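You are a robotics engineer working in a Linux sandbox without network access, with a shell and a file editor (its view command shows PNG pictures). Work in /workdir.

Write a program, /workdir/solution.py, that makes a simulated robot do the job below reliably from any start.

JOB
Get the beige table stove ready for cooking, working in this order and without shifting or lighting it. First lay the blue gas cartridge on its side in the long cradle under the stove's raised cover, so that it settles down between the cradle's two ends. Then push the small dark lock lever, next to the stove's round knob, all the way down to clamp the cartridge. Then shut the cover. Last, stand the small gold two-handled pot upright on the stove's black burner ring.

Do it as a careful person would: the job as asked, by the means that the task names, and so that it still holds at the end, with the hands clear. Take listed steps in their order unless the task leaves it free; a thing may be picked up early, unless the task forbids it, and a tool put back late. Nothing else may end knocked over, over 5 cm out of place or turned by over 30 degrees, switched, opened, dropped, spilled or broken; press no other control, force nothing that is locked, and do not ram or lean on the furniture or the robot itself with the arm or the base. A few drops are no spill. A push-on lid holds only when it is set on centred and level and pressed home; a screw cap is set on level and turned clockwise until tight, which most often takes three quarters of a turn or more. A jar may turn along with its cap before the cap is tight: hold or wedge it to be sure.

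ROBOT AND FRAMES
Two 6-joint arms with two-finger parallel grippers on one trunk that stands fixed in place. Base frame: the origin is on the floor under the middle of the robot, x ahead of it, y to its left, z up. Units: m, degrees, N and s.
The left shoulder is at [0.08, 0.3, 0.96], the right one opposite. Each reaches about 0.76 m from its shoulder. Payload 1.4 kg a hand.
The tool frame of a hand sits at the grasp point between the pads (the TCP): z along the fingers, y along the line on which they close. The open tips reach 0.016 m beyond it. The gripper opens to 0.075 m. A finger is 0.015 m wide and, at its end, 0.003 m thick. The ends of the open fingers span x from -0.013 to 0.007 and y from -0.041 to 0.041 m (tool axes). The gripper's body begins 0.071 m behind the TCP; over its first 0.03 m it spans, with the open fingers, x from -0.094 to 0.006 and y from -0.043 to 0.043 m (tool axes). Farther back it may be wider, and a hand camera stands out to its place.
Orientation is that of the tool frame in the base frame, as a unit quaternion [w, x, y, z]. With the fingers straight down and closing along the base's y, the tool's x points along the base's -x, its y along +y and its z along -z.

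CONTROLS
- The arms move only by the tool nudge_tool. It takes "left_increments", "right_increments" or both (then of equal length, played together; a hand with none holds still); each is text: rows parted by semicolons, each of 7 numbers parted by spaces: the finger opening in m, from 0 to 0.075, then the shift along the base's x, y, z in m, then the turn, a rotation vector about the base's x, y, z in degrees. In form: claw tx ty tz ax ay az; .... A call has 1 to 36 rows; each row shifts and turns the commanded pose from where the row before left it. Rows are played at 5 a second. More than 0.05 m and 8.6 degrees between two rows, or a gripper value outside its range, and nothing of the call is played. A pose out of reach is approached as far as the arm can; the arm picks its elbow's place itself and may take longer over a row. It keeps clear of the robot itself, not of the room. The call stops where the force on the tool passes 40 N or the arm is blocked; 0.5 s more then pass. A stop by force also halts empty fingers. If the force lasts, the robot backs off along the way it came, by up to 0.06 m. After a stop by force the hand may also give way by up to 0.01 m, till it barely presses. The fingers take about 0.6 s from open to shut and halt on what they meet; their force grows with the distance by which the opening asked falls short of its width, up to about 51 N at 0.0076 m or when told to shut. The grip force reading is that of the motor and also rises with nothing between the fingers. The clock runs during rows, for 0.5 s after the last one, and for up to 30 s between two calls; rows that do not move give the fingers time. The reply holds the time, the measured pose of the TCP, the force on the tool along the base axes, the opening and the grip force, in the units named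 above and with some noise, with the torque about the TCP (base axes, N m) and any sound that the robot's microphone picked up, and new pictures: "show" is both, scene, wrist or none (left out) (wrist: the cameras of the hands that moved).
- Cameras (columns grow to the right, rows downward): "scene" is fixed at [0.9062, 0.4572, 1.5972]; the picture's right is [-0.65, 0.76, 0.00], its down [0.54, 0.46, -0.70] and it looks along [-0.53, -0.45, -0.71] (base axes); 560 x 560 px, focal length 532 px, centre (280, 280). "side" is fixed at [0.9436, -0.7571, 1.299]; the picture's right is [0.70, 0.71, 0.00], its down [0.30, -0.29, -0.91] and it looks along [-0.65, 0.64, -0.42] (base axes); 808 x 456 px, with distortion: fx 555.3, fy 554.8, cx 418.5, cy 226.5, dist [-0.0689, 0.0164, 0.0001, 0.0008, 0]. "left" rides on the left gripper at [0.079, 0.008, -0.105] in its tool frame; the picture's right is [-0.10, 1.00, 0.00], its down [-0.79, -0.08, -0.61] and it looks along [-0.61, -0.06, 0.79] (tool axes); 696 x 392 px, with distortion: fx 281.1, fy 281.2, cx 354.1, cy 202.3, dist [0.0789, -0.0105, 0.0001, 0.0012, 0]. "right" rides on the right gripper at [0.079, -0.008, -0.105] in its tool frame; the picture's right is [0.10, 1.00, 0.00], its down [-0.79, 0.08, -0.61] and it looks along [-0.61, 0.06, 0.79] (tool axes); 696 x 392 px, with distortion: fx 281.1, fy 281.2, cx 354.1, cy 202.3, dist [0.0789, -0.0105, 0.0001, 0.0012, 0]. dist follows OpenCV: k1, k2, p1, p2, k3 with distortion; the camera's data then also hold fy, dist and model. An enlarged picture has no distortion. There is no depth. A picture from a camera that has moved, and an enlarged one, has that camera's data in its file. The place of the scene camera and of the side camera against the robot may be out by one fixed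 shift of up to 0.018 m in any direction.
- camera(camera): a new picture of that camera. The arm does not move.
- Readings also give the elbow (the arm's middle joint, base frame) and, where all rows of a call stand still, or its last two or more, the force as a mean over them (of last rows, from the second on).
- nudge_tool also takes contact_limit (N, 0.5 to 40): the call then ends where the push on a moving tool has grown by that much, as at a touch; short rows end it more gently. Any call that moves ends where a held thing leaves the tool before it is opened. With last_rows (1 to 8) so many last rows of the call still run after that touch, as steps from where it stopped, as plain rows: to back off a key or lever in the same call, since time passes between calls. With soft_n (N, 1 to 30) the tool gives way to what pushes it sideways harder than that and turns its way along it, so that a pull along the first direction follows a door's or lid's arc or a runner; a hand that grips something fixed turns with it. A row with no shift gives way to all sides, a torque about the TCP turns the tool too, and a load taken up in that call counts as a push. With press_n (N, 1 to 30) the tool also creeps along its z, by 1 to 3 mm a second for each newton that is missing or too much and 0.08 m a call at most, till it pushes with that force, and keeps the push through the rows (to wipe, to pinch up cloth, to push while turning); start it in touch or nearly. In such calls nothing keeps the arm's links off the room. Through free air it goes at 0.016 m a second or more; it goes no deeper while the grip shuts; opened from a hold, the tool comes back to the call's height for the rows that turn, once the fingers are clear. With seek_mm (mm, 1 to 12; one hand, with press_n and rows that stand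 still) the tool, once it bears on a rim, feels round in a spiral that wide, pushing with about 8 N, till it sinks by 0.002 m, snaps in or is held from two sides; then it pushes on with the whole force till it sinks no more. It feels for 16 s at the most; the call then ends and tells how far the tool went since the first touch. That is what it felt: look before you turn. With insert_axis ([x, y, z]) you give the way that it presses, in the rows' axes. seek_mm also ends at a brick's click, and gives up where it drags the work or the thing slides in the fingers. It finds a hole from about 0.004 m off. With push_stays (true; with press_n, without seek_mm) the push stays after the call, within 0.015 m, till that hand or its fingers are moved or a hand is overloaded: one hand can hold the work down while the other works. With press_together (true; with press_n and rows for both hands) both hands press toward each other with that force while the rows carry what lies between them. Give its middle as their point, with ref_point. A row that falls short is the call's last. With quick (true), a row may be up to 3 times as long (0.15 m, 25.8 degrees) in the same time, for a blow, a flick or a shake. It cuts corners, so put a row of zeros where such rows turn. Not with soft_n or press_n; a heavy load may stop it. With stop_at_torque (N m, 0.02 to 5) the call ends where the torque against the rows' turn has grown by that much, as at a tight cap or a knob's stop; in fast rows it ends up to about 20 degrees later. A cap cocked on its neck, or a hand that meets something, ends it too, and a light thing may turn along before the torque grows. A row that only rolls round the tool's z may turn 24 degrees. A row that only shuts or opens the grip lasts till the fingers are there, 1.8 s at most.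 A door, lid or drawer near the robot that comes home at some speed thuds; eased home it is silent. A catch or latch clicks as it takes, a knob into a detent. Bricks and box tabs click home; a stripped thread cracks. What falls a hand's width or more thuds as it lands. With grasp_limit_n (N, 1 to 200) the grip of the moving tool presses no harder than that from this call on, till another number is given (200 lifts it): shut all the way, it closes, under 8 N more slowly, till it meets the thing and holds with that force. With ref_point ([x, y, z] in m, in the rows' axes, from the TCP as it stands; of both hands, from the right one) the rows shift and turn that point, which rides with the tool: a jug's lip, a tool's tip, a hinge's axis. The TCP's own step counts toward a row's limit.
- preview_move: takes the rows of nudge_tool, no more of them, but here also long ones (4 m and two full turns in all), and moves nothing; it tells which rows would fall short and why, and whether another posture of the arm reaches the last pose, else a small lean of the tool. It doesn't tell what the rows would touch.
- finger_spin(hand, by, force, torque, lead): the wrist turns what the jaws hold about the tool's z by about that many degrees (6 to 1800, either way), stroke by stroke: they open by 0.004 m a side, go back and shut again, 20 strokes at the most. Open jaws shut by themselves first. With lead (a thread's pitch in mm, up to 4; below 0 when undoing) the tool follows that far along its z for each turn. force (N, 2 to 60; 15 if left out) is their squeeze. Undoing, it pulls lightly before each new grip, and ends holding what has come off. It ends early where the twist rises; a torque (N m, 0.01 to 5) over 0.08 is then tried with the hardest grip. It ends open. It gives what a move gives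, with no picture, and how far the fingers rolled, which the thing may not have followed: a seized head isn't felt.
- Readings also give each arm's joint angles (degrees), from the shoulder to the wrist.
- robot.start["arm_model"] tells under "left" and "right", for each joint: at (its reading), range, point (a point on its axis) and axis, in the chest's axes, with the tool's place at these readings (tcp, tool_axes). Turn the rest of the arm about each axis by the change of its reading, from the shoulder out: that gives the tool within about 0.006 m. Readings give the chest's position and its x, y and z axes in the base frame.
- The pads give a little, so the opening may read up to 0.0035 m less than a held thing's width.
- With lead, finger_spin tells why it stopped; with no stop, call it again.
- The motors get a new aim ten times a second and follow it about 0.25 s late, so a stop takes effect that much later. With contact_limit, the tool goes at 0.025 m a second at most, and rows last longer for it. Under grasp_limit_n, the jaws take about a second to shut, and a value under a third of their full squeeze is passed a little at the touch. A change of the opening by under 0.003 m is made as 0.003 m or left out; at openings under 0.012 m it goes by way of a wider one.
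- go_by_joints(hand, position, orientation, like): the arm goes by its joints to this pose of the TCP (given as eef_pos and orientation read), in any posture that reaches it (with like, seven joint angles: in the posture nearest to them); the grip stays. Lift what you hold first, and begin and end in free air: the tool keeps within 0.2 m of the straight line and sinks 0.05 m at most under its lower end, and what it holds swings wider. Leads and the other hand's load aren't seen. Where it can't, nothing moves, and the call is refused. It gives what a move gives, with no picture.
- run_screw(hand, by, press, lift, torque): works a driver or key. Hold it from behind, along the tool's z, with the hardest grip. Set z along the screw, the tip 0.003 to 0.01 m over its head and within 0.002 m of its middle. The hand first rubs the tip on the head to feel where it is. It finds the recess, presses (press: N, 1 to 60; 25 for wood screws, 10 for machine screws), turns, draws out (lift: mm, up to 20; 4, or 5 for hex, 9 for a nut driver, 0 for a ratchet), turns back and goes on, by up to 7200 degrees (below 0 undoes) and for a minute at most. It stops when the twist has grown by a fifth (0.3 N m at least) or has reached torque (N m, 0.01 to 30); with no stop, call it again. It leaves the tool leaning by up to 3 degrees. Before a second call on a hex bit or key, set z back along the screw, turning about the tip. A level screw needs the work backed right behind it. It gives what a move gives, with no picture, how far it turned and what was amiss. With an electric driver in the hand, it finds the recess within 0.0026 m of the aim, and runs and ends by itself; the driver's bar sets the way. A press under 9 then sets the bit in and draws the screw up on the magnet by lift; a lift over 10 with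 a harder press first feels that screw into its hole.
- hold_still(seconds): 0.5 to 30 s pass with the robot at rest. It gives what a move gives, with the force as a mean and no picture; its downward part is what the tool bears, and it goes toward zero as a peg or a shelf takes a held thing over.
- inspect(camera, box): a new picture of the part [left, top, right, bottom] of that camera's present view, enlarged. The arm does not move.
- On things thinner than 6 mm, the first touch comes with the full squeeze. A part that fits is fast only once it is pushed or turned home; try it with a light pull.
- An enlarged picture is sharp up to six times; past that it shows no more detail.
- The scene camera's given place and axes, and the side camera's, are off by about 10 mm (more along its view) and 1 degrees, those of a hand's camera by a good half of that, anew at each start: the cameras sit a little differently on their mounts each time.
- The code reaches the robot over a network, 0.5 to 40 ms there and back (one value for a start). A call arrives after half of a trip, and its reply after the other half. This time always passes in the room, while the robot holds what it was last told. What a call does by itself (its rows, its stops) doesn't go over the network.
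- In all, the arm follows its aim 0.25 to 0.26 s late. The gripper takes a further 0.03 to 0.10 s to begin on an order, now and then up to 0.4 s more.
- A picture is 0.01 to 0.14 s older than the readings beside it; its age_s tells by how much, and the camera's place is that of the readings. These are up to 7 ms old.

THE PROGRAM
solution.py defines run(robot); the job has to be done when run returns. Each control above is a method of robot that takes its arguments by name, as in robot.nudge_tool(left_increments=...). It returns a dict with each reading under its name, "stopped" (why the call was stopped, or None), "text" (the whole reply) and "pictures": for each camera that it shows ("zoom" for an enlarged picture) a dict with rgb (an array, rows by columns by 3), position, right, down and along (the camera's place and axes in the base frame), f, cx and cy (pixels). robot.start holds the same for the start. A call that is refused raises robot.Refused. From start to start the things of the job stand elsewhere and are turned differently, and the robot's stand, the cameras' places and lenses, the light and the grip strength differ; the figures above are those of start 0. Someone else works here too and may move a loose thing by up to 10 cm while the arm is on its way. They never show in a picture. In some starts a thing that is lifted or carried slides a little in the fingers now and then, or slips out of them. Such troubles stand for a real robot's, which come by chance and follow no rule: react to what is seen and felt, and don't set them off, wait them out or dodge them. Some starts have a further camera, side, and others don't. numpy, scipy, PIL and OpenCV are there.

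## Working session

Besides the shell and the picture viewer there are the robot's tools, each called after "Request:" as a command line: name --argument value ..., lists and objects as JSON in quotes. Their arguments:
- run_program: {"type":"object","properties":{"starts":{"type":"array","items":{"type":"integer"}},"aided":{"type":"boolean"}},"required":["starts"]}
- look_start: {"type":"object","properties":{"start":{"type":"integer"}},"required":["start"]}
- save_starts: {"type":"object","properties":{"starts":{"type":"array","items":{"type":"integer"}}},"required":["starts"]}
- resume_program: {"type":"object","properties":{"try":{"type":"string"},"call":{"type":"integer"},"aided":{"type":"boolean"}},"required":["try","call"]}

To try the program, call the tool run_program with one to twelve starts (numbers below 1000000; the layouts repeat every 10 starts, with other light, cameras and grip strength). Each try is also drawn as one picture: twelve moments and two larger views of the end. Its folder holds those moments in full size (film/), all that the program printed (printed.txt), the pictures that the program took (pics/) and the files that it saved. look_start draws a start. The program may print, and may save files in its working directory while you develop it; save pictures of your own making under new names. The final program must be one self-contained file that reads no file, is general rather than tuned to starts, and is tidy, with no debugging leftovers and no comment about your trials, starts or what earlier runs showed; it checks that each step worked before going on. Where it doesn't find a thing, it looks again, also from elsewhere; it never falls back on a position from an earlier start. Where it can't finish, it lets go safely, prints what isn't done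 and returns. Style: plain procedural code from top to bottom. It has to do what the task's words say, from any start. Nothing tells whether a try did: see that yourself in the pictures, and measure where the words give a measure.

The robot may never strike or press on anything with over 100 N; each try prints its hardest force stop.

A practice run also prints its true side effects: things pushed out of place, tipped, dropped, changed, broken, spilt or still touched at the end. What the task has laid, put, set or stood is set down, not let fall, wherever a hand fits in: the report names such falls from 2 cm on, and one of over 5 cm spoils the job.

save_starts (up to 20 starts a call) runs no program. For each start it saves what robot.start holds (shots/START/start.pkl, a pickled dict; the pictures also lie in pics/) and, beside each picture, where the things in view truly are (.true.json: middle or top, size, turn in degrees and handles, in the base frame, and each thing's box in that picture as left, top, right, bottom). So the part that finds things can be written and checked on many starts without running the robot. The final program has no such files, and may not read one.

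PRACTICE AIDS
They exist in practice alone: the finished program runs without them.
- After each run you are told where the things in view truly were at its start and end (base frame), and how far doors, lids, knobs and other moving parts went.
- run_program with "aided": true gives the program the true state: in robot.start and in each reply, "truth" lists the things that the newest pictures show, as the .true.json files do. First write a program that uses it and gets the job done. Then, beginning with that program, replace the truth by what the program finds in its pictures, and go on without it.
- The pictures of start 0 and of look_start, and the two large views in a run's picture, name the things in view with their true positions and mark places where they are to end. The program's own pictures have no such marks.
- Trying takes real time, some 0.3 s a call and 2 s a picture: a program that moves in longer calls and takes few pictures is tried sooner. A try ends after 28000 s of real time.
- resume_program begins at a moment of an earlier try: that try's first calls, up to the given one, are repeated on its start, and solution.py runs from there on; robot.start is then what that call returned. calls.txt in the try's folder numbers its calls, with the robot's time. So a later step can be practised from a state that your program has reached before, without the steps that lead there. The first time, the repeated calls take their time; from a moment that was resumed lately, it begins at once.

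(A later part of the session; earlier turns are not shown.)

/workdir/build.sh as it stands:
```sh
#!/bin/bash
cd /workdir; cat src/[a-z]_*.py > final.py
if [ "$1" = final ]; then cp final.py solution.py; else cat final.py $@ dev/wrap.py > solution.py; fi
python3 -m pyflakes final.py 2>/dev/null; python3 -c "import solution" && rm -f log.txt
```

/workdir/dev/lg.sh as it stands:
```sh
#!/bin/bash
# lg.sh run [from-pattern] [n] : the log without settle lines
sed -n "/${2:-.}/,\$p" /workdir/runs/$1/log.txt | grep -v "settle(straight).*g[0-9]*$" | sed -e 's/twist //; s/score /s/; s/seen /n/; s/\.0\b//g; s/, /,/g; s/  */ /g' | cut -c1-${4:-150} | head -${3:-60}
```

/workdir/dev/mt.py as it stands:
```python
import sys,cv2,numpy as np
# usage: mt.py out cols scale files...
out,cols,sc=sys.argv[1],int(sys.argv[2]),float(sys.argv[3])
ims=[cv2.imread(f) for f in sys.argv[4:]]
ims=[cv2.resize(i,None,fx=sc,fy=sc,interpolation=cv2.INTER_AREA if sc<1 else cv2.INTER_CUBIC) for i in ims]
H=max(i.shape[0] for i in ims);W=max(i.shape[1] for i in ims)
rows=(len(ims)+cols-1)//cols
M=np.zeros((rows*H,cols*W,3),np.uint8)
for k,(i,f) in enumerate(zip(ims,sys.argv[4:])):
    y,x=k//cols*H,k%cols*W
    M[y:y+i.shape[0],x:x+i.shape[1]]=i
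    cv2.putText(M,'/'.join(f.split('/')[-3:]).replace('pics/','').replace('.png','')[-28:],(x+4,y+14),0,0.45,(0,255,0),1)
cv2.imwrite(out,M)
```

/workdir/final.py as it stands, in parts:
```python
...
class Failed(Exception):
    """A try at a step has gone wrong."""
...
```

Request:
run_program --starts '[1,3,4,7,2]' --aided true

```text
start 1: the program ran to its end; ended at 142 s after 75 calls; force stops 0; side effects: none; picture: runs/024_start1/film.png
truly, at the start (base frame, m): gas cartridge middle [0.452, -0.247, 0.813], turned -101.0 degrees; cartridge bay top [0.433, -0.065, 0.796], turned -90.0 degrees; cartridge lock lever middle [0.275, -0.034, 0.834], slid to 0.0 (shut 0.0, open 0.028); cartridge cover middle [0.422, -0.153, 0.891], turned to 115.0 degrees (shut 0.0, open 115.0); small pot middle [0.396, 0.389, 0.818], turned -15.0 degrees; table stove ring top [0.422, 0.1, 0.895], turned -90.0 degrees; table stove middle [0.422, 0.052, 0.837], turned -90.0 degrees; table stove gas inlet middle [0.326, -0.065, 0.829], slid to -0.0 (shut 0.0, open 0.009); lettuce leaf middle [0.64, -0.33, 0.79], turned -10.0 degrees; basket middle [0.64, -0.385, 0.8], turned -90.0 degrees; cartridge clamp plate middle [0.544, -0.065, 0.825], slid to 0.0 (shut 0.0, open 0.028); steel rice bowl middle [0.595, 0.485, 0.808], turned -90.0 degrees; chilli pouch middle [0.63, -0.14, 0.79], turned 0.0 degrees; kelp pouch middle [0.63, -0.14, 0.783], turned 0.0 degrees; long spoon middle [0.745, -0.148, 0.783], turned -90.0 degrees; rice cooker cook key middle [0.697, 0.53, 0.842], slid to -0.0 (shut 0.0, open 0.002)
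truly, at the end (base frame, m): gas cartridge middle [0.452, -0.247, 0.813], turned -101.0 degrees; cartridge bay top [0.433, -0.065, 0.796], turned -90.0 degrees; cartridge lock lever middle [0.275, -0.034, 0.834], slid to 0.0 (shut 0.0, open 0.028); cartridge cover middle [0.422, -0.153, 0.891], turned to 115.0 degrees (shut 0.0, open 115.0); small pot middle [0.42, 0.099, 0.933], turned -13.0 degrees; table stove ring top [0.422, 0.1, 0.895], turned -90.0 degrees; table stove middle [0.422, 0.052, 0.837], turned -90.0 degrees; table stove gas inlet middle [0.326, -0.065, 0.829], slid to -0.0 (shut 0.0, open 0.009); table stove knob middle [0.278, -0.08, 0.822], turned to 0.0 degrees (shut 0.0, open 150.0); cartridge clamp plate middle [0.544, -0.065, 0.825], slid to 0.0 (shut 0.0, open 0.028); floor fan vanes middle [0.012, -0.686, 0.99], turned to 0.0 degrees (shut 0.0, open 180.0); lettuce leaf middle [0.64, -0.33, 0.79], turned -10.0 degrees; basket middle [0.64, -0.385, 0.8], turned -90.0 degrees
truly, parts that move: cartridge lock lever slides from 0 (shut) to 28 (open) mm: 0 at the start, 0 to 0 on the way, 0 at the end; cartridge cover turns from 0 (shut) to 115 (open) degrees: 115 at the start, 115 to 115 on the way, 115 at the end; table stove gas inlet slides from 0 (shut) to 9 (open) mm: -0 at the start, -0 to -0 on the way, -0 at the end; cartridge clamp plate slides from 0 (shut) to 28 (open) mm: 0 at the start, 0 to 0 on the way, 0 at the end; rice cooker cook key slides from 0 (shut) to 2 (open) mm: -0 at the start, -0 to -0 on the way, -0 at the end; floor fan vanes turns from 0 (shut) to 180 (open) degrees: 0 at the start, 0 to 0 on the way, 0 at the end; table stove knob turns from 0 (shut) to 150 (open) degrees: 0 at the start, 0 to 0 on the way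, 0 at the end; rice cooker lid turns from 0 (shut) to 100 (open) degrees: -0 at the start, -0 to -0 on the way, -0 at the end
Trouble: the pot slipped out of the fingers.
True

start 3: the program ran to its end; ended at 202 s after 86 calls; force stops 0; side effects: none; picture: runs/024_start3/film.png
truly, at the start (base frame, m): gas cartridge middle [0.525, -0.275, 0.813], turned -48.0 degrees; cartridge bay top [0.533, -0.115, 0.796], turned -90.0 degrees; cartridge lock lever middle [0.375, -0.084, 0.834], slid to 0.0 (shut 0.0, open 0.028); cartridge cover middle [0.522, -0.203, 0.891], turned to 115.0 degrees (shut 0.0, open 115.0); small pot middle [0.489, 0.442, 0.818], turned 159.0 degrees; table stove ring top [0.522, 0.05, 0.895], turned -90.0 degrees; table stove middle [0.522, 0.002, 0.837], turned -90.0 degrees; steel rice bowl middle [0.695, 0.435, 0.808], turned -90.0 degrees; rice measure middle [0.69, 0.57, 0.815], turned -90.0 degrees; table stove gas inlet middle [0.426, -0.115, 0.829], slid to -0.0 (shut 0.0, open 0.009); table stove knob middle [0.378, -0.13, 0.822], turned to 0.0 degrees (shut 0.0, open 150.0); rice cooker cook key middle [0.797, 0.48, 0.842], slid to -0.0 (shut 0.0, open 0.002); lettuce leaf middle [0.741, -0.485, 0.787], turned -10.0 degrees
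truly, at the end (base frame, m): gas cartridge middle [0.525, -0.275, 0.813], turned -48.0 degrees; cartridge bay top [0.533, -0.115, 0.796], turned -90.0 degrees; cartridge lock lever middle [0.375, -0.084, 0.834], slid to 0.0 (shut 0.0, open 0.028); cartridge cover middle [0.522, -0.203, 0.891], turned to 115.0 degrees (shut 0.0, open 115.0); small pot middle [0.52, 0.052, 0.933], turned 83.0 degrees; table stove ring top [0.522, 0.05, 0.895], turned -90.0 degrees; table stove middle [0.522, 0.002, 0.837], turned -90.0 degrees; table stove gas inlet middle [0.425, -0.115, 0.829], slid to -0.0 (shut 0.0, open 0.009); table stove knob middle [0.378, -0.13, 0.822], turned to 0.0 degrees (shut 0.0, open 150.0); cartridge clamp plate middle [0.644, -0.115, 0.825], slid to 0.0 (shut 0.0, open 0.028)
truly, parts that move: cartridge lock lever slides from 0 (shut) to 28 (open) mm: 0 at the start, 0 to 0 on the way, 0 at the end; cartridge cover turns from 0 (shut) to 115 (open) degrees: 115 at the start, 115 to 115 on the way, 115 at the end; table stove gas inlet slides from 0 (shut) to 9 (open) mm: -0 at the start, -0 to -0 on the way, -0 at the end; table stove knob turns from 0 (shut) to 150 (open) degrees: 0 at the start, 0 to 0 on the way, 0 at the end; rice cooker cook key slides from 0 (shut) to 2 (open) mm: -0 at the start, -0 to -0 on the way, -0 at the end; cartridge clamp plate slides from 0 (shut) to 28 (open) mm: 0 at the start, 0 to 0 on the way, 0 at the end; rice cooker lid turns from 0 (shut) to 100 (open) degrees: -0 at the start, -0 to -0 on the way, -0 at the end; floor fan vanes turns from 0 (shut) to 180 (open) degrees: 0 at the start, 0 to 0 on the way, 0 at the end
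Trouble: the pot has moved.
Trouble: the pot slipped out of the fingers.
True

start 4: the program ran to its end; ended at 212 s after 100 calls; force stops 0; side effects: none; picture: runs/024_start4/film.png
truly, at the start (base frame, m): gas cartridge middle [0.559, -0.223, 0.813], turned 49.0 degrees; cartridge bay top [0.533, -0.065, 0.796], turned -90.0 degrees; cartridge lock lever middle [0.375, -0.034, 0.834], slid to 0.0 (shut 0.0, open 0.028); cartridge cover middle [0.522, -0.153, 0.891], turned to 115.0 degrees (shut 0.0, open 115.0); small pot middle [0.516, 0.417, 0.818], turned -3.0 degrees; table stove ring top [0.522, 0.1, 0.895], turned -90.0 degrees; table stove knob middle [0.378, -0.08, 0.822], turned to 0.0 degrees (shut 0.0, open 150.0); table stove gas inlet middle [0.426, -0.065, 0.829], slid to -0.0 (shut 0.0, open 0.009); table stove middle [0.522, 0.052, 0.837], turned -90.0 degrees; cartridge clamp plate middle [0.644, -0.065, 0.825], slid to 0.0 (shut 0.0, open 0.028); lettuce leaf middle [0.74, -0.33, 0.79], turned -10.0 degrees; steel rice bowl middle [0.695, 0.485, 0.808], turned -90.0 degrees; basket middle [0.74, -0.385, 0.8], turned -90.0 degrees; lettuce leaf middle [0.741, -0.435, 0.787], turned -10.0 degrees; chilli pouch middle [0.73, -0.14, 0.79], turned 0.0 degrees; kelp pouch middle [0.73, -0.14, 0.783], turned 0.0 degrees
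truly, at the end (base frame, m): gas cartridge middle [0.559, -0.223, 0.813], turned 49.0 degrees; cartridge bay top [0.533, -0.065, 0.796], turned -90.0 degrees; cartridge lock lever middle [0.375, -0.034, 0.834], slid to 0.0 (shut 0.0, open 0.028); cartridge cover middle [0.522, -0.153, 0.891], turned to 115.0 degrees (shut 0.0, open 115.0); small pot middle [0.52, 0.101, 0.933], turned 21.0 degrees; table stove ring top [0.522, 0.1, 0.895], turned -90.0 degrees; table stove middle [0.522, 0.052, 0.837], turned -90.0 degrees; table stove gas inlet middle [0.426, -0.065, 0.829], slid to -0.0 (shut 0.0, open 0.009); table stove knob middle [0.378, -0.08, 0.822], turned to 0.0 degrees (shut 0.0, open 150.0); cartridge clamp plate middle [0.644, -0.065, 0.825], slid to 0.0 (shut 0.0, open 0.028)
truly, parts that move: cartridge lock lever slides from 0 (shut) to 28 (open) mm: 0 at the start, 0 to 0 on the way, 0 at the end; cartridge cover turns from 0 (shut) to 115 (open) degrees: 115 at the start, 115 to 115 on the way, 115 at the end; table stove knob turns from 0 (shut) to 150 (open) degrees: 0 at the start, 0 to 0 on the way, 0 at the end; table stove gas inlet slides from 0 (shut) to 9 (open) mm: -0 at the start, -0 to -0 on the way, -0 at the end; cartridge clamp plate slides from 0 (shut) to 28 (open) mm: 0 at the start, 0 to 0 on the way, 0 at the end; rice cooker cook key slides from 0 (shut) to 2 (open) mm: -0 at the start, -0 to -0 on the way, -0 at the end; rice cooker lid turns from 0 (shut) to 100 (open) degrees: -0 at the start, -0 to -0 on the way, -0 at the end; floor fan vanes turns from 0 (shut) to 180 (open) degrees: 0 at the start, 0 to 0 on the way, 0 at the end
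Trouble: the pot slipped out of the fingers.
Trouble: the pot has moved.
True

start 7: the program ran to its end; ended at 180 s after 82 calls; force stops 0; side effects: none; picture: runs/024_start7/film.png
truly, at the start (base frame, m): gas cartridge middle [0.471, -0.29, 0.813], turned 125.0 degrees; cartridge bay top [0.483, -0.115, 0.796], turned -90.0 degrees; cartridge lock lever middle [0.325, -0.084, 0.834], slid to 0.0 (shut 0.0, open 0.028); cartridge cover middle [0.472, -0.203, 0.891], turned to 115.0 degrees (shut 0.0, open 115.0); small pot middle [0.384, 0.359, 0.818], turned 91.0 degrees; table stove ring top [0.472, 0.05, 0.895], turned -90.0 degrees; table stove knob middle [0.328, -0.13, 0.822], turned to 0.0 degrees (shut 0.0, open 150.0); table stove gas inlet middle [0.376, -0.115, 0.829], slid to -0.0 (shut 0.0, open 0.009); cartridge clamp plate middle [0.594, -0.115, 0.825], slid to 0.0 (shut 0.0, open 0.028); table stove middle [0.472, 0.002, 0.837], turned -90.0 degrees; steel rice bowl middle [0.645, 0.435, 0.808], turned -90.0 degrees; lettuce leaf middle [0.69, -0.38, 0.79], turned -10.0 degrees; chilli pouch middle [0.68, -0.19, 0.79], turned 0.0 degrees; kelp pouch middle [0.68, -0.19, 0.783], turned 0.0 degrees; basket middle [0.69, -0.435, 0.8], turned -90.0 degrees; lettuce leaf middle [0.691, -0.485, 0.787], turned -10.0 degrees
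truly, at the end (base frame, m): gas cartridge middle [0.471, -0.29, 0.813], turned 125.0 degrees; cartridge bay top [0.483, -0.115, 0.796], turned -90.0 degrees; cartridge lock lever middle [0.325, -0.084, 0.834], slid to 0.0 (shut 0.0, open 0.028); cartridge cover middle [0.472, -0.203, 0.891], turned to 115.0 degrees (shut 0.0, open 115.0); small pot middle [0.468, 0.053, 0.933], turned 82.0 degrees; table stove ring top [0.472, 0.05, 0.895], turned -90.0 degrees; table stove middle [0.472, 0.002, 0.837], turned -90.0 degrees; table stove knob middle [0.328, -0.13, 0.822], turned to 0.0 degrees (shut 0.0, open 150.0); table stove gas inlet middle [0.376, -0.115, 0.829], slid to -0.0 (shut 0.0, open 0.009); cartridge clamp plate middle [0.594, -0.115, 0.825], slid to 0.0 (shut 0.0, open 0.028); floor fan vanes middle [0.062, -0.736, 0.99], turned to 0.0 degrees (shut 0.0, open 180.0)
truly, parts that move: cartridge lock lever slides from 0 (shut) to 28 (open) mm: 0 at the start, 0 to 0 on the way, 0 at the end; cartridge cover turns from 0 (shut) to 115 (open) degrees: 115 at the start, 115 to 115 on the way, 115 at the end; table stove knob turns from 0 (shut) to 150 (open) degrees: 0 at the start, 0 to 0 on the way, 0 at the end; table stove gas inlet slides from 0 (shut) to 9 (open) mm: -0 at the start, -0 to -0 on the way, -0 at the end; cartridge clamp plate slides from 0 (shut) to 28 (open) mm: 0 at the start, 0 to 0 on the way, 0 at the end; floor fan vanes turns from 0 (shut) to 180 (open) degrees: 0 at the start, 0 to 0 on the way, 0 at the end; rice cooker cook key slides from 0 (shut) to 2 (open) mm: -0 at the start, -0 to -0 on the way, -0 at the end
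Trouble: the pot slipped out of the fingers.
True

start 2: the program ran to its end; ended at 133 s after 72 calls; force stops 0; side effects: none; picture: runs/024_start2/film.png
truly, at the start (base frame, m): gas cartridge middle [0.5, -0.33, 0.813], turned 125.0 degrees; cartridge bay top [0.483, -0.115, 0.796], turned -90.0 degrees; cartridge lock lever middle [0.325, -0.084, 0.834], slid to 0.0 (shut 0.0, open 0.028); cartridge cover middle [0.472, -0.203, 0.891], turned to 115.0 degrees (shut 0.0, open 115.0); small pot middle [0.449, 0.32, 0.818], turned -116.0 degrees; table stove ring top [0.472, 0.05, 0.895], turned -90.0 degrees; table stove middle [0.472, 0.002, 0.837], turned -90.0 degrees; steel rice bowl middle [0.645, 0.435, 0.808], turned -90.0 degrees; rice measure middle [0.64, 0.57, 0.815], turned -90.0 degrees; rice cooker cook key middle [0.747, 0.48, 0.842], slid to -0.0 (shut 0.0, open 0.002); egg middle [0.696, -0.634, 0.803], turned -4.0 degrees; lettuce leaf middle [0.691, -0.485, 0.787], turned -10.0 degrees; table stove gas inlet middle [0.376, -0.115, 0.829], slid to -0.0 (shut 0.0, open 0.009); egg middle [0.696, -0.684, 0.803], turned -4.0 degrees; egg tray middle [0.69, -0.69, 0.791], turned -90.0 degrees; basket middle [0.69, -0.435, 0.8], turned -90.0 degrees
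truly, at the end (base frame, m): gas cartridge middle [0.5, -0.33, 0.813], turned 125.0 degrees; cartridge bay top [0.483, -0.115, 0.796], turned -90.0 degrees; cartridge lock lever middle [0.325, -0.084, 0.834], slid to 0.0 (shut 0.0, open 0.028); cartridge cover middle [0.472, -0.203, 0.891], turned to 115.0 degrees (shut 0.0, open 115.0); small pot middle [0.471, 0.05, 0.933], turned 170.0 degrees; table stove ring top [0.472, 0.05, 0.895], turned -90.0 degrees; table stove middle [0.472, 0.002, 0.837], turned -90.0 degrees; table stove gas inlet middle [0.376, -0.115, 0.829], slid to -0.0 (shut 0.0, open 0.009); table stove knob middle [0.328, -0.13, 0.822], turned to 0.0 degrees (shut 0.0, open 150.0); cartridge clamp plate middle [0.594, -0.115, 0.825], slid to 0.0 (shut 0.0, open 0.028)
truly, parts that move: cartridge lock lever slides from 0 (shut) to 28 (open) mm: 0 at the start, 0 to 0 on the way, 0 at the end; cartridge cover turns from 0 (shut) to 115 (open) degrees: 115 at the start, 115 to 115 on the way, 115 at the end; rice cooker cook key slides from 0 (shut) to 2 (open) mm: -0 at the start, -0 to -0 on the way, -0 at the end; table stove gas inlet slides from 0 (shut) to 9 (open) mm: -0 at the start, -0 to -0 on the way, -0 at the end; table stove knob turns from 0 (shut) to 150 (open) degrees: 0 at the start, 0 to 0 on the way, 0 at the end; cartridge clamp plate slides from 0 (shut) to 28 (open) mm: 0 at the start, 0 to 0 on the way, 0 at the end; rice cooker lid turns from 0 (shut) to 100 (open) degrees: -0 at the start, -0 to -0 on the way, -0 at the end
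Trouble: the pot slipped out of the fingers.
True
```

```bash
cd /workdir && python3 dev/sum.py 024; for s in 1 3 4 7; do echo == $s; dev/lg.sh 024_start$s "forced" 200 | grep "search\|follow s\|check_grip s\|take True\|PRINT" | cut -c1-130 | head -22; done
```

```text
024_start1 | take, <forced drop at row 11 of 19 [12.5, 194.8, 135.2] h165.4 p1.9>, <pot slipped out of the fingers.>, take, <True> | min brate 0.58 look 0.50 ollow 0.47 _grip 0.42 _ring 0.56
024_start2 | take, <forced drop at row 9 of 19 [14.9, 230.6, 140.2] h19.7 p-1.2>, <pot slipped out of the fingers.>, take, <True> | min brate 0.69 look 0.54 ollow 0.54 _grip 0.54 _ring 0.60
024_start3 | follow!, <pot has moved.>, take, <forced drop at row 15 of 21 [22.0, 169.1, 137.0] h105.0 p0.9>, <pot slipped out of the fingers.>, take, <True> | min brate 0.70 look 0.53 ollow 0.18 _grip 0.55 _ring 0.55
024_start4 | take, <forced drop at row 14 of 18 [11.6, 129.3, 147.6] h-168.9 p0.>, <pot slipped out of the fingers.>, follow!, <pot has moved.>, take, <True> | min brate 0.62 look 0.37 ollow 0.34 _grip 0.52 _ring 0.54
024_start7 | take, <forced drop at row 13 of 21 [22.4, 209.2, 137.4] h89.7 p2.7>, <pot slipped out of the fingers.>, take, reach@175.1, <True> | min brate 0.66 look 0.55 ollow 0.53 _grip 0.58 _ring 0.54
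== 1
 PRINT forced drop at row 11 of 19 [12.5,194.8,135.2] h165.4 p1.9
 PRINT Trouble: the pot slipped out of the fingers.
 #18 search None
 #19 search None
 #20 search None
 #28 search s0.60 merit 0.77 sure 1 n430 [37.9,189.5,53.7] h179.4 p12.2
 #30 follow s0.59 n278 odd 1.4 [-0.7,1.5,-1.6] [1.2,-0.3,-0.2] -> [37.1,191,52.1] h179.5 p11.8
 #32 follow s0.58 n260 odd 0.8 [1.8,-1.7,-1] [0.2,-0.2,0.5] -> [38.9,189.3,51.1] h-179.9 p11.6
 #34 follow s0.52 n252 odd 0.6 [1.2,1.2,-0.8] [-0.2,-0.2,0] -> [40.1,190.5,50.3] h-180 p11.4
 = take True
 #36 check_grip s0.56 n264 odd 2.5 [8.7,-0.8,-1.7] [1.7,-0.5,1] -> [46.8,195.5,67.5] h-178.4 p12.3
 #38 check_grip s0.50 n263 odd 1.1 [-1.2,0.3,-0.9] [-0.6,-3.5,-0.6] -> [3.1,46.9,150.8] h178.4 p-3.6
 #40 check_grip s0.51 n263 odd 1.1 [0.1,-0.2,3.2] [-0.8,1.9,-0.8] -> [-0.5,46.2,127.8] h178.5 p1.9
 PRINT True
== 3
 PRINT forced drop at row 15 of 21 [22,169.1,137] h105 p0.9
 PRINT Trouble: the pot slipped out of the fingers.
 #28 search None
 #29 search s0.31 merit 0.44 sure 0 n212 [-21.6,215.4,94.1] h0.6 p2.8
 #30 search s0.34 merit 0.45 sure 0 n182 [-63.7,211.5,127.2] h70.1 p-6.3
 #32 search None
 #33 search None
 #34 search None
 #42 search s0.61 merit 0.77 sure 1 n421 [58.4,186.9,48.5] h158.4 p-25.3
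 #44 follow s0.56 n274 odd 1.9 [-4.6,5.2,1.1] [0.5,0.3,-0.2] -> [53.7,192.1,49.5] h158.1 p-24.8
 #46 follow s0.57 n255 odd 1.1 [-0.2,-2.5,-0.3] [0.7,0.1,1.2] -> [53.5,189.5,49.2] h159 p-24.4
 #48 follow s0.56 n242 odd 1.1 [4.1,-0.7,-0.4] [0.3,-0.1,0.2] -> [57.6,188.9,48.8] h159.1 p-24.4
 = take True
 #50 check_grip s0.60 n221 odd 2.7 [8.5,-1.5,1.4] [1.1,-2.3,0.6] -> [57.9,191.5,53.2] h159.9 p-22.3
 #52 check_grip s0.55 n224 odd 1 [-0.4,-0.7,0] [-2.4,-1.5,0.2] -> [-4.4,51.5,148] h97.2 p-0.6
 #54 check_grip s0.58 n225 odd 0.6 [-0.4,-0.2,-0.1] [-0.1,0,-0.5] -> [0.1,47,126.7] h97.9 p0.1
 PRINT True
== 4
 PRINT forced drop at row 14 of 18 [11.6,129.3,147.6] h-168.9 p0
 PRINT Trouble: the pot slipped out of the fingers.
 #18 search s0.36 merit 0.41 sure 0 n278 [147.9,-175.7,39.8] h14.8 p-23.8
 #19 search s0.42 merit 0.46 sure 0 n377 [138.4,-83.4,113.8] h33.3 p-7
 #20 search s0.42 merit 0.45 sure 0 n333 [93.6,-62.2,132.3] h33.3 p-7.3
 #22 search s0.51 merit 0.56 sure 0 n212 [181.3,-287.9,64.4] h138.9 p9.9
 #23 search s0.41 merit 0.45 sure 0 n477 [130.9,-210.7,100.6] h70.1 p11.8
 #24 search s0.51 merit 0.57 sure 0 n452 [258,-182.2,115.5] h71.7 p-3.3
 #26 search s0.35 merit 0.43 sure 0 n525 [126.2,-444.2,62.1] h105.9 p0.1
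 #27 search s0.37 merit 0.45 sure 0 n333 [53.6,-390,89.5] h135.3 p16.1
 #28 search s0.45 merit 0.56 sure 0 n520 [216.2,-330.1,109.9] h89.8 p-2
 #36 search s0.58 merit 0.74 sure 1 n306 [-56,242,67.4] h179.9 p12.1
 #38 follow s0.62 n231 odd 2.3 [4.5,7.2,-2.3] [-0.7,0,-0.1] -> [-51.5,249.1,65.1] h179.6 p12.1
 #40 follow s0.48 n203 odd 0.6 [1.3,-1.6,0.6] [-0,0.2,-0.4] -> [-50.2,247.5,65.7] h179.1 p12.3
 #42 follow s0.34 n121 odd 2.9 [9.6,2.7,-2.8] [-0.3,0.3,-2.2] -> [-40.6,250.2,62.9] h176.9 p12.5
 PRINT Trouble: the pot has moved.
 #50 search s0.55 merit 0.74 sure 1 n525 [-29.4,250.7,-9.6] h32.2 p0.2
 #52 follow s0.53 n301 odd 1.3 [3.5,1.6,-3.1] [0.1,0.1,-0.5] -> [-34.4,253.3,-3.1] h31.7 p0
 #54 follow s0.51 n286 odd 0.7 [0.4,0.2,0.8] [-0.3,-0.6,0.1] -> [-34.1,253.4,-2.3] h31.8 p0.4
 #56 follow s0.53 n239 odd 1.4 [-3.1,0.4,1.3] [-0.8,-0.8,0.5] -> [-37.2,253.8,-1] h32.3 p0.2
 = take True
 #58 check_grip s0.54 n240 odd 2 [6.1,3.7,-0.1] [-0,-2.3,0.4] -> [-45,256,20.2] h32.6 p-1
== 7
 PRINT forced drop at row 13 of 21 [22.4,209.2,137.4] h89.7 p2.7
 PRINT Trouble: the pot slipped out of the fingers.
 #18 search s0.31 merit 0.44 sure 0 n185 [-7.3,234.8,50.5] h144.2 p3
 #19 search s0.32 merit 0.41 sure 0 n200 [-29.6,205.1,87.1] h52.9 p-28.2
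 #20 search s0.31 merit 0.40 sure 0 n185 [-43.4,223.4,120.3] h64 p-15.7
 #22 search s0.37 merit 0.57 sure 0 n446 [7,230.5,46.4] h98.8 p-30.2
 #23 search s0.34 merit 0.51 sure 0 n341 [-13.8,288.8,86.9] h99.1 p-6.8
 #24 search s0.36 merit 0.51 sure 0 n287 [-60,308.6,123.1] h99.9 p-8.8
 #32 search s0.63 merit 0.80 sure 1 n457 [31.9,207.3,31.5] h-80.8 p39.8
 #34 follow s0.61 n236 odd 3.2 [-9.1,1.9,7.9] [0.2,-0.8,0.1] -> [22.8,209.2,39.5] h-81.4 p39.8
 #36 follow s0.57 n220 odd 0.5 [-0.3,-1,0.6] [0.1,0.4,-0.3] -> [22.5,208.2,40] h-81.4 p39.6
 #38 follow s0.53 n197 odd 0.9 [-0.7,2.4,0.9] [-0.4,0.3,-0.7] -> [21.8,210.5,40.9] h-81.8 p40
 = take True
 #40 check_grip s0.61 n168 odd 0.6 [0.5,-1.5,0.5] [-0.6,-0.3,-0.2] -> [7.7,208.1,57.5] h-78.9 p40.3
 #42 check_grip s0.60 n165 odd 1.5 [-0.6,-1,4] [1.1,1.4,-0.4] -> [-4.2,48.3,146.2] h-97.7 p-2.5
 #44 check_grip s0.58 n165 odd 0.2 [-0.2,-0,0] [-0,-0.1,0.1] -> [-0.8,48.3,128] h-95.5 p-0
 PRINT True
```

```bash
cd /workdir && cat > dev/inject.py <<'E'

# ---- injected faults (development only)
_I = dict(lower=0, doubt=set(), potfail=0)
_lower0 = lower_can
def lower_can(w, hand, *h):
    r = _lower0(w, hand, *h)
    if len(h) == 2 and _I["lower"] < 3:
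        _I["lower"] += 1
        return False
    return r
_look0 = look
def _names():
    import sys
    f = sys._getframe(1); names = []
    while f: names.append(f.f_code.co_name); f = f.f_back
    return names
def look(w, hand):
    names = _names()
    for key in ("lock_lever", "lead_cover"):
        if key in names and key not in _I["doubt"]:
            _I["doubt"].add(key); w.stove_in_doubt = True
            raise Failed("injected doubt in " + key)
    if hand.held == "pot" and "set_down" in names:
        if _I["potfail"] == 0:
            _I["potfail"] = 1; w.stove_in_doubt = True
            raise Failed("injected doubt with pot")
        if _I["potfail"] == 1:
            _I["potfail"] = 2
            raise Failed("injected failure while putting back")
    return _look0(w, hand)
_world0 = new_world
def new_world(robot):
    w = _world0(robot)
    w.cameras = ["scene"]
    return w
E
./build.sh dev/inject.py
```

```text
(no output)
```

Request:
run_program --starts '[11,13,18]' --aided true

```text
start 11: the program ran to its end; ended at 432 s after 223 calls; force stops 0; side effects: none; picture: runs/025_start11/film.png
truly, at the start (base frame, m): gas cartridge middle [0.452, -0.247, 0.813], turned -101.0 degrees; cartridge bay top [0.433, -0.065, 0.796], turned -90.0 degrees; cartridge lock lever middle [0.275, -0.034, 0.834], slid to 0.0 (shut 0.0, open 0.028); cartridge cover middle [0.422, -0.153, 0.891], turned to 115.0 degrees (shut 0.0, open 115.0); small pot middle [0.396, 0.389, 0.818], turned -15.0 degrees; table stove ring top [0.422, 0.1, 0.895], turned -90.0 degrees; table stove middle [0.422, 0.052, 0.837], turned -90.0 degrees; table stove gas inlet middle [0.326, -0.065, 0.829], slid to -0.0 (shut 0.0, open 0.009);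 lettuce leaf middle [0.64, -0.33, 0.79], turned -10.0 degrees; table stove knob middle [0.278, -0.08, 0.822], turned to 0.0 degrees (shut 0.0, open 150.0); basket middle [0.64, -0.385, 0.8], turned -90.0 degrees; steel rice bowl middle [0.595, 0.485, 0.808], turned -90.0 degrees; cartridge clamp plate middle [0.544, -0.065, 0.825], slid to 0.0 (shut 0.0, open 0.028); lettuce leaf middle [0.641, -0.435, 0.787], turned -10.0 degrees; chilli pouch middle [0.63, -0.14, 0.79], turned 0.0 degrees; kelp pouch middle [0.63, -0.14, 0.783], turned 0.0 degrees
truly, at the end (base frame, m): gas cartridge middle [0.42, -0.066, 0.829], turned -90.0 degrees; cartridge lock lever middle [0.275, -0.034, 0.806], slid to 0.0277 (shut 0.0, open 0.028); cartridge cover middle [0.422, -0.072, 0.87], turned to -0.0 degrees (shut 0.0, open 115.0); small pot middle [0.418, 0.101, 0.933], turned 17.0 degrees; table stove ring top [0.422, 0.1, 0.895], turned -90.0 degrees; table stove knob middle [0.278, -0.08, 0.822], turned to 0.0 degrees (shut 0.0, open 150.0); table stove gas inlet middle [0.322, -0.065, 0.829], slid to 0.0037 (shut 0.0, open 0.009); table stove middle [0.422, 0.053, 0.837], turned -90.0 degrees; steel rice bowl middle [0.595, 0.485, 0.808], turned -90.0 degrees; cartridge clamp plate middle [0.516, -0.065, 0.825], slid to 0.0277 (shut 0.0, open 0.028); floor fan vanes middle [0.012, -0.686, 0.99], turned to 0.0 degrees (shut 0.0, open 180.0); lettuce leaf middle [0.64, -0.33, 0.79], turned -10.0 degrees
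truly, parts that move: cartridge lock lever slides from 0 (shut) to 28 (open) mm: 0 at the start, 0 to 28 on the way, 27.7 at the end; cartridge cover turns from 0 (shut) to 115 (open) degrees: 115 at the start, -0 to 115 on the way, -0 at the end; table stove gas inlet slides from 0 (shut) to 9 (open) mm: -0 at the start, -0 to 3.9 on the way, 3.7 at the end; table stove knob turns from 0 (shut) to 150 (open) degrees: 0 at the start, 0 to 0 on the way, 0 at the end; cartridge clamp plate slides from 0 (shut) to 28 (open) mm: 0 at the start, 0 to 28 on the way, 27.7 at the end; floor fan vanes turns from 0 (shut) to 180 (open) degrees: 0 at the start, 0 to 0 on the way, 0 at the end; rice cooker cook key slides from 0 (shut) to 2 (open) mm: -0 at the start, -0 to -0 on the way, -0 at the end; rice cooker lid turns from 0 (shut) to 100 (open) degrees: -0 at the start, -0 to -0 on the way, -0 at the end
Trouble: the cartridge doesn't go down into the cradle.
Trouble: injected doubt in lock_lever.
Trouble: injected doubt in lead_cover.
Trouble: injected doubt with pot.
Also, injected failure while putting back.
The stove is ready for cooking.

start 13: the program ran to its end; ended at 524 s after 273 calls; force stops 0; side effects: none; picture: runs/025_start13/film.png
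truly, at the start (base frame, m): gas cartridge middle [0.525, -0.275, 0.813], turned -48.0 degrees; cartridge bay top [0.533, -0.115, 0.796], turned -90.0 degrees; cartridge lock lever middle [0.375, -0.084, 0.834], slid to 0.0 (shut 0.0, open 0.028); cartridge cover middle [0.522, -0.203, 0.891], turned to 115.0 degrees (shut 0.0, open 115.0); small pot middle [0.489, 0.442, 0.818], turned 159.0 degrees; table stove ring top [0.522, 0.05, 0.895], turned -90.0 degrees; table stove knob middle [0.378, -0.13, 0.822], turned to 0.0 degrees (shut 0.0, open 150.0); table stove gas inlet middle [0.426, -0.115, 0.829], slid to -0.0 (shut 0.0, open 0.009); table stove middle [0.522, 0.002, 0.837], turned -90.0 degrees; cartridge clamp plate middle [0.644, -0.115, 0.825], slid to 0.0 (shut 0.0, open 0.028); steel rice bowl middle [0.695, 0.435, 0.808], turned -90.0 degrees; lettuce leaf middle [0.74, -0.38, 0.79], turned -10.0 degrees; chilli pouch middle [0.73, -0.19, 0.79], turned 0.0 degrees; kelp pouch middle [0.73, -0.19, 0.783], turned 0.0 degrees; basket middle [0.74, -0.435, 0.8], turned -90.0 degrees; rice measure middle [0.69, 0.57, 0.815], turned -90.0 degrees
truly, at the end (base frame, m): gas cartridge middle [0.521, -0.114, 0.829], turned -90.0 degrees; cartridge lock lever middle [0.375, -0.084, 0.806], slid to 0.0277 (shut 0.0, open 0.028); cartridge cover middle [0.522, -0.122, 0.87], turned to -0.0 degrees (shut 0.0, open 115.0); small pot middle [0.522, 0.052, 0.933], turned -173.0 degrees; table stove ring top [0.522, 0.05, 0.895], turned -90.0 degrees; table stove knob middle [0.379, -0.13, 0.822], turned to 0.0 degrees (shut 0.0, open 150.0); table stove gas inlet middle [0.422, -0.115, 0.829], slid to 0.0037 (shut 0.0, open 0.009); table stove middle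 [0.522, 0.002, 0.837], turned -90.0 degrees
truly, parts that move: cartridge lock lever slides from 0 (shut) to 28 (open) mm: 0 at the start, 0 to 28 on the way, 27.7 at the end; cartridge cover turns from 0 (shut) to 115 (open) degrees: 115 at the start, -0 to 115 on the way, -0 at the end; table stove knob turns from 0 (shut) to 150 (open) degrees: 0 at the start, 0 to 0 on the way, 0 at the end; table stove gas inlet slides from 0 (shut) to 9 (open) mm: -0 at the start, -0 to 3.9 on the way, 3.7 at the end; cartridge clamp plate slides from 0 (shut) to 28 (open) mm: 0 at the start, 0 to 28 on the way, 27.7 at the end; rice cooker cook key slides from 0 (shut) to 2 (open) mm: -0 at the start, -0 to -0 on the way, -0 at the end; rice cooker lid turns from 0 (shut) to 100 (open) degrees: -0 at the start, -0 to -0 on the way, -0 at the end
Trouble: the cartridge doesn't go down into the cradle.
Trouble: injected doubt in lock_lever.
Trouble: injected doubt in lead_cover.
Trouble: injected doubt with pot.
Also, injected failure while putting back.
The stove is ready for cooking.

start 18: the program ran to its end; ended at 493 s after 251 calls; force stops 0; side effects: none; picture: runs/025_start18/film.png
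truly, at the start (base frame, m): gas cartridge middle [0.485, -0.345, 0.813], turned -174.0 degrees; cartridge bay top [0.483, -0.115, 0.796], turned -90.0 degrees; cartridge lock lever middle [0.325, -0.084, 0.834], slid to 0.0 (shut 0.0, open 0.028); cartridge cover middle [0.472, -0.203, 0.891], turned to 115.0 degrees (shut 0.0, open 115.0); small pot middle [0.394, 0.486, 0.818], turned -81.0 degrees; table stove ring top [0.472, 0.05, 0.895], turned -90.0 degrees; table stove middle [0.472, 0.002, 0.837], turned -90.0 degrees; steel rice bowl middle [0.645, 0.435, 0.808], turned -90.0 degrees; floor fan vanes middle [0.062, -0.736, 0.99], turned to 0.0 degrees (shut 0.0, open 180.0); rice measure middle [0.64, 0.57, 0.815], turned -90.0 degrees; rice cooker cook key middle [0.747, 0.48, 0.842], slid to -0.0 (shut 0.0, open 0.002); egg middle [0.696, -0.634, 0.803], turned -4.0 degrees; lettuce leaf middle [0.691, -0.485, 0.787], turned -10.0 degrees; table stove gas inlet middle [0.376, -0.115, 0.829], slid to -0.0 (shut 0.0, open 0.009); egg middle [0.696, -0.684, 0.803], turned -4.0 degrees; egg tray middle [0.69, -0.69, 0.791], turned -90.0 degrees
truly, at the end (base frame, m): gas cartridge middle [0.47, -0.115, 0.829], turned -90.0 degrees; cartridge bay top [0.483, -0.115, 0.796], turned -90.0 degrees; cartridge lock lever middle [0.325, -0.084, 0.806], slid to 0.0277 (shut 0.0, open 0.028); cartridge cover middle [0.472, -0.122, 0.87], turned to -0.0 degrees (shut 0.0, open 115.0); small pot middle [0.472, 0.049, 0.933], turned 0.0 degrees; table stove ring top [0.472, 0.05, 0.895], turned -90.0 degrees; table stove knob middle [0.328, -0.13, 0.822], turned to 0.0 degrees (shut 0.0, open 150.0); table stove gas inlet middle [0.372, -0.115, 0.829], slid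 to 0.0037 (shut 0.0, open 0.009); cartridge clamp plate middle [0.566, -0.115, 0.825], slid to 0.0277 (shut 0.0, open 0.028); table stove middle [0.472, 0.003, 0.837], turned -90.0 degrees; floor fan vanes middle [0.062, -0.736, 0.99], turned to 0.0 degrees (shut 0.0, open 180.0)
truly, parts that move: cartridge lock lever slides from 0 (shut) to 28 (open) mm: 0 at the start, 0 to 28 on the way, 27.7 at the end; cartridge cover turns from 0 (shut) to 115 (open) degrees: 115 at the start, -0 to 115 on the way, -0 at the end; floor fan vanes turns from 0 (shut) to 180 (open) degrees: 0 at the start, 0 to 0 on the way, 0 at the end; rice cooker cook key slides from 0 (shut) to 2 (open) mm: -0 at the start, -0 to -0 on the way, -0 at the end; table stove gas inlet slides from 0 (shut) to 9 (open) mm: -0 at the start, -0 to 3.9 on the way, 3.7 at the end; table stove knob turns from 0 (shut) to 150 (open) degrees: 0 at the start, 0 to 0 on the way, 0 at the end; cartridge clamp plate slides from 0 (shut) to 28 (open) mm: 0 at the start, 0 to 28 on the way, 27.7 at the end; rice cooker lid turns from 0 (shut) to 100 (open) degrees: -0 at the start, -0 to -0 on the way, -0 at the end
Trouble: the cartridge slipped out of the fingers.
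Trouble: the cartridge doesn't go down into the cradle.
Trouble: injected doubt in lock_lever.
Trouble: injected doubt in lead_cover.
Trouble: injected doubt with pot.
Also, injected failure while putting back.
The stove is ready for cooking.
```

```bash
cd /workdir && python3 dev/sum.py 025 | cut -c1-420; for s in 11 13 18; do grep -h -B1 -A1 "lower_and_open" runs/025_start$s/log.txt | cut -c1-210 | head -3; done; grep -B3 -A2 "slipped" runs/025_start18/log.txt | cut -c1-170; grep -h " = stove" runs/025_start*/log.txt; grep -B2 "slipped" runs/017_start49/log.txt runs/017_start48/log.txt | cut -c1-190
```

```text
025_start11 | take, <cartridge doesn't go down into the cradle.>, take, <Trouble: injected doubt in lock_lever.>, lever 0.028, cover 115.5, <Trouble: injected doubt in lead_cover.>, cover 115.5, cover 0.0, take, <Trouble: injected doubt with pot.>, <Also, injected failure while putting back.>, take, <The stove is ready for cooking.> | min brate 0.58 look 0.49 ollow 0.47 _grip 0.43 _ring 0.57
025_start13 | take, take, <cartridge doesn't go down into the cradle.>, take, <Trouble: injected doubt in lock_lever.>, lever 0.028, cover 115.5, <Trouble: injected doubt in lead_cover.>, cover 114.0, cover 0.0, take, <Trouble: injected doubt with pot.>, <Also, injected failure while putting back.>, take, <The stove is ready for cooking.> | min brate 0.70 look 0.52 ollow 0.49 _grip 0.48 _ring 0.52
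025_start18 | take, STOP@70.9  the held thing left the t, STOP@71.3  the held thing left the t, <cartridge slipped out of the fingers.>, take, <cartridge doesn't go down into the cradle.>, take, <Trouble: injected doubt in lock_lever.>, lever 0.028, cover 115.5, <Trouble: injected doubt in lead_cover.>, cover 115.5, cover 0.0, take, <Trouble: injected doubt with pot.>, <Also, injected failure while putting back.>, ST
 PRINT Also, injected failure while putting back.
  t369.2 l withdraw(lower_and_open) n9 d[0.0, 0.0, -44.5] -> [-19.3, 422.0, 63.4] h179.6 p-20.1 F[0.2, 1.2, 5.2] w0.0029 g58
  t370.8 l lower_and_open(set_grip) n3 d[0.0, 0.0, 0.0] -> [-14.1, 424.1, 62.9] h179.4 p-21.2 F[0.3, 0.1, 2.2] w0.0454 g0
 PRINT Also, injected failure while putting back.
  t445.9 l withdraw(lower_and_open) n9 d[0.0, 0.0, -44.7] -> [-42.8, 474.6, 59.3] h179.2 p-28.2 F[-0.3, 1.3, 0.0] w0.0047 g57
  t447.2 l lower_and_open(set_grip) n3 d[0.0, 0.0, 0.0] -> [-42.1, 473.5, 59.5] h179.2 p-28.4 F[-0.6, -1.2, 1.6] w0.0446 g0
 PRINT Also, injected failure while putting back.
  t425.8 l withdraw(lower_and_open) n8 d[0.0, 0.0, -35.2] -> [-36.3, 329.7, 82.0] h179.6 p-29.8 F[0.3, -0.4, 0.5] w0.0042 g60 STOP stopped in row 8 (left hand): the force on the tool changed by as much as was a
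  t427.1 l lower_and_open(set_grip) n3 d[0.0, 0.0, 0.0] -> [-36.3, 329.9, 82.0] h179.6 p-29.8 F[-0.8, -0.2, -0.5] w0.0447 g0
 = take True
  t70.9 r take_can(straight) n5 d[0.1, -13.9, 45.0] -> [12.3, -363.6, 84.4] h-84.8 p-9.9 F[-0.2, 0.3, 0.6] w0.0342 g0 STOP stopped in row 5 (right hand): the held thing l
  t71.3 r feel_grip(set_grip) n3 d[0.0, 0.0, 0.0] -> [12.0, -363.3, 84.5] h-84.7 p-9.9 F[0.1, -0.3, 0.1] w0.0000 g46 STOP stopped in row 1 (right hand): the held thing le
 PRINT Trouble: the cartridge slipped out of the fingers.
  t72.2 l park(travel) n1 d[-0.2, -1.7, -1.3] -> [-207.8, 347.4, 261.0] h-169.1 p-19.9 F[0.9, 0.6, 1.8] w0.0750 g0
  t73.9 r back_off(straight) n6 d[0.3, -0.0, 40.0] -> [11.0, -363.0, 116.4] h-84.9 p-10.1 F[-0.3, 0.2, -1.6] w0.0000 g46
 = stove [0.4189 0.0339 0.786 ] 0.0
 = stove [0.4185 0.0336 0.7853] 0.2
 = stove [0.4182 0.0336 0.785 ] 0.1
 = stove [0.4201 0.034  0.7883] 0.0
 = stove [0.514  0.015  0.7898] -0.2
 = stove [0.5138 0.0148 0.7893] -0.1
 = stove [0.5136 0.0149 0.7887] -0.0
 = stove [0.5149 0.0141 0.7915] -0.2
 = stove [ 0.4705 -0.0127  0.7619] -0.7
 = stove [ 0.4706 -0.0124  0.7622] -0.7
 = stove [ 0.4698 -0.0134  0.7602] -0.7
 = stove [ 0.4708 -0.0126  0.7636] -0.6
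runs/017_start49/log.txt-  t71.8 r take_can(straight) n7 d[-4.3, -45.1, 44.0] -> [-35.8, -346.7, 79.0] h134.0 p-0.3 F[3.2, -1.7, 1.2] w0.0418 g0 STOP stopped in row 7 (right hand): the held 
runs/017_start49/log.txt-  t72.9 r feel_grip(set_grip) n3 d[0.0, 0.0, 0.0] -> [-35.7, -346.5, 79.0] h134.0 p-0.3 F[0.6, 1.0, -0.1] w0.0000 g40
runs/017_start49/log.txt: PRINT Trouble: the cartridge slipped out of the fingers.
--
runs/017_start48/log.txt-  t254.9 l set_down(travel) n22 d[82.6, -435.9, 131.7] -> [-135.0, 452.3, 181.1] h118.5 p-27.2 F[0.3, 0.0, -1.8] w0.0000 g43 STOP stopped in row 5 (left hand): the h
runs/017_start48/log.txt- PRINT Trouble: the left hand was stopped on its way.
runs/017_start48/log.txt: PRINT Also, the pot slipped out of the fingers.
```

```bash
cd /workdir && grep -H "look score 0\.\(3\|4[0-4]\|2\|1\)" runs/0{17,22,24,25}_*/log.txt | sed 's/log.txt: *//' | awk '$6>39' | cut -c1-130
```

```text
runs/017_start48/#29 look score 0.44 seen 237 odd 0.7 twist [-1.8, -0.2, 0.7] [0.9, -1.5, -0.2] -> 
runs/017_start49/#45 look score 0.37 seen 139 odd 1.2 twist [1.1, 2.1, -0.4] [-0.3, 0.1, -0.1] -> 
runs/017_start49/#47 look score 0.43 seen 133 odd 0.7 twist [0.4, 0.9, -0.3] [-0.2, -0.2, -0.0] -> 
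runs/022_start57/#29 look score 0.41 seen 224 odd 1.4 twist [1.4, 12.6, 2.1] [0.3, 0.5, -2.1] -> 
runs/022_start57/#33 look score 0.44 seen 272 odd 3.8 twist [-0.5, -6.6, -0.4] [0.4, 0.1, 1.0] -> 
runs/022_start57/#35 look score 0.44 seen 238 odd 2.0 twist [1.9, -3.0, 0.5] [0.3, -0.2, 0.3] -> 
runs/022_start59/#21 look score 0.44 seen 174 odd 0.9 twist [1.5, -0.2, 0.6] [-0.0, 0.3, -0.2] -> 
runs/022_start59/#23 look score 0.44 seen 131 odd 0.8 twist [0.2, -1.3, -0.2] [0.1, 0.2, -0.2] -> 
runs/024_start4/#51 look score 0.44 seen 57 odd 0.9 twist [2.5, 2.7, -1.7] [0.1, 0.4, 0.1] -> 
runs/024_start4/#53 look score 0.37 seen 40 odd 0.4 twist [-0.1, -0.3, 1.0] [-0.0, -0.0, -0.1] -> 
runs/025_start18/#87 look score 0.43 seen 79 odd 1.3 twist [-4.3, 2.5, 0.0] [0.4, 0.2, -0.3] -> 
```

```bash
cd /workdir && dev/lg.sh 022_start57 "#27 " 24 | cut -c1-150; rm -f v.png; python3 dev/mt.py v.png 2 0.9 runs/022_start57/d029_look.jpg runs/022_start57/d031_look.jpg runs/022_start57/d033_look.jpg runs/022_start57/d035_look.jpg
```

```text
 #27 look s0.00 n0 odd 0 [0,0,0] [0,0,0] -> 
 #28 check_grip s0.59 n121 odd 0.4 [-0.1,-0.2,0.6] [1.4,-0.6,0.1] -> [-19.6,-402.6,56.7] h69.1 p1.2
 t112.6 r carry_over(travel) n21 d[17.7,52.4,6.9] -> [-4.4,-353,64.4] h179.2 p-18.3 F[8.6,-1.8,-3.1] w0.0649 g56
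 t122.4 r carry_over(travel) n27 d[14.7,236.7,64.7] -> [12.9,-117.9,125.2] h-178.7 p-21 F[9.3,4.4,-1.5] w0.0649 g56
 #29 look s0.41 n224 odd 1.4 [1.4,12.6,2.1] [0.3,0.5,-2.1] -> 
 #30 check_grip s0.64 n124 odd 0.1 [-0.2,0.1,-0.3] [-0,0.3,0] -> [12,-130,122.2] h-177.1 p0.3
 #31 look s0.45 n236 odd 1.5 [-1.2,0.5,-1.4] [0.5,0.1,0.1] -> 
 #32 check_grip s0.65 n123 odd 0.1 [-0.2,-0,0.1] [-0.1,0,0] -> [15.2,-116.4,121.1] h179.8 p-0.4
 t132.7 r lower_can(settle) n2 d[0.8,2.7,20.2] -> [12.3,-114.4,93.2] h-179.4 p-22.2 F[-7.9,-4.9,-2.4] w0.0649 g56
 #33 look s0.44 n272 odd 3.8 [-0.5,-6.6,-0.4] [0.4,0.1,1] -> 
 #34 check_grip s0.63 n129 odd 0.9 [-0.5,0.6,-1.1] [0.1,1,0.7] -> [13,-107.2,92] h-179.8 p0.6
 #35 look s0.44 n238 odd 2 [1.9,-3,0.5] [0.3,-0.2,0.3] -> 
 #36 check_grip s0.64 n125 odd 0.8 [0.3,-0.5,1.1] [-0.3,-0.9,-0.6] -> [12.7,-115.1,118.9] h178.9 p-0.7
 #37 look s0.54 n221 odd 0.8 [-0.3,-0.1,-1] [0.2,-0,0.3] -> 
 #38 check_grip s0.63 n123 odd 0.1 [0.1,-0.1,0.1] [-0.1,-0.1,-0.1] -> [13.8,-116.8,80.4] h179.8 p-0.2
 #39 look s0.53 n161 odd 0.4 [0.3,-0.3,0.6] [-0.1,-0,0] -> 
 #40 check_grip s0.61 n123 odd 0.2 [0,-0.1,0] [-0.1,-0.1,-0.1] -> [11.5,-118.5,60.8] h179.6 p0.3
 t148.4 r let_go(set_grip) n3 d[0,0,0] -> [13.3,-117.1,62.3] h179.8 p-22.2 F[-0.6,0.7,-0.5] w0.0689 g0
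 t149.9 r back_off(straight) n5 d[0.1,-0.3,40] -> [16.5,-116.2,97.6] h179.7 p-22.5 F[0,0.1,-1.8] w0.0689 g0
 t151 r back_off(straight) n3 d[-3.1,-1.5,39.7] -> [14.5,-116.2,139] h179.8 p-21.9 F[1.9,1.2,-2] w0.0689 g0
 t152.8 r check_cradle(travel) n5 d[-111.5,-0.6,64.9] -> [-93.3,-115.3,207.2] h179.9 p-21.1 F[4.7,1.7,2.1] w0.0748 g0
 #41 look s0.66 n899 odd 1.2 [-0.7,3.2,-0.7] [0.3,0.6,0.4] -> 
 #42 lies_in_cradle s0.73 n234 odd 1.3 [-4.8,-1.3,4.1] [-0,1.2,-0.2] -> [8.2,-118.5,53.1] h179.8 p1.2
 band 1
```

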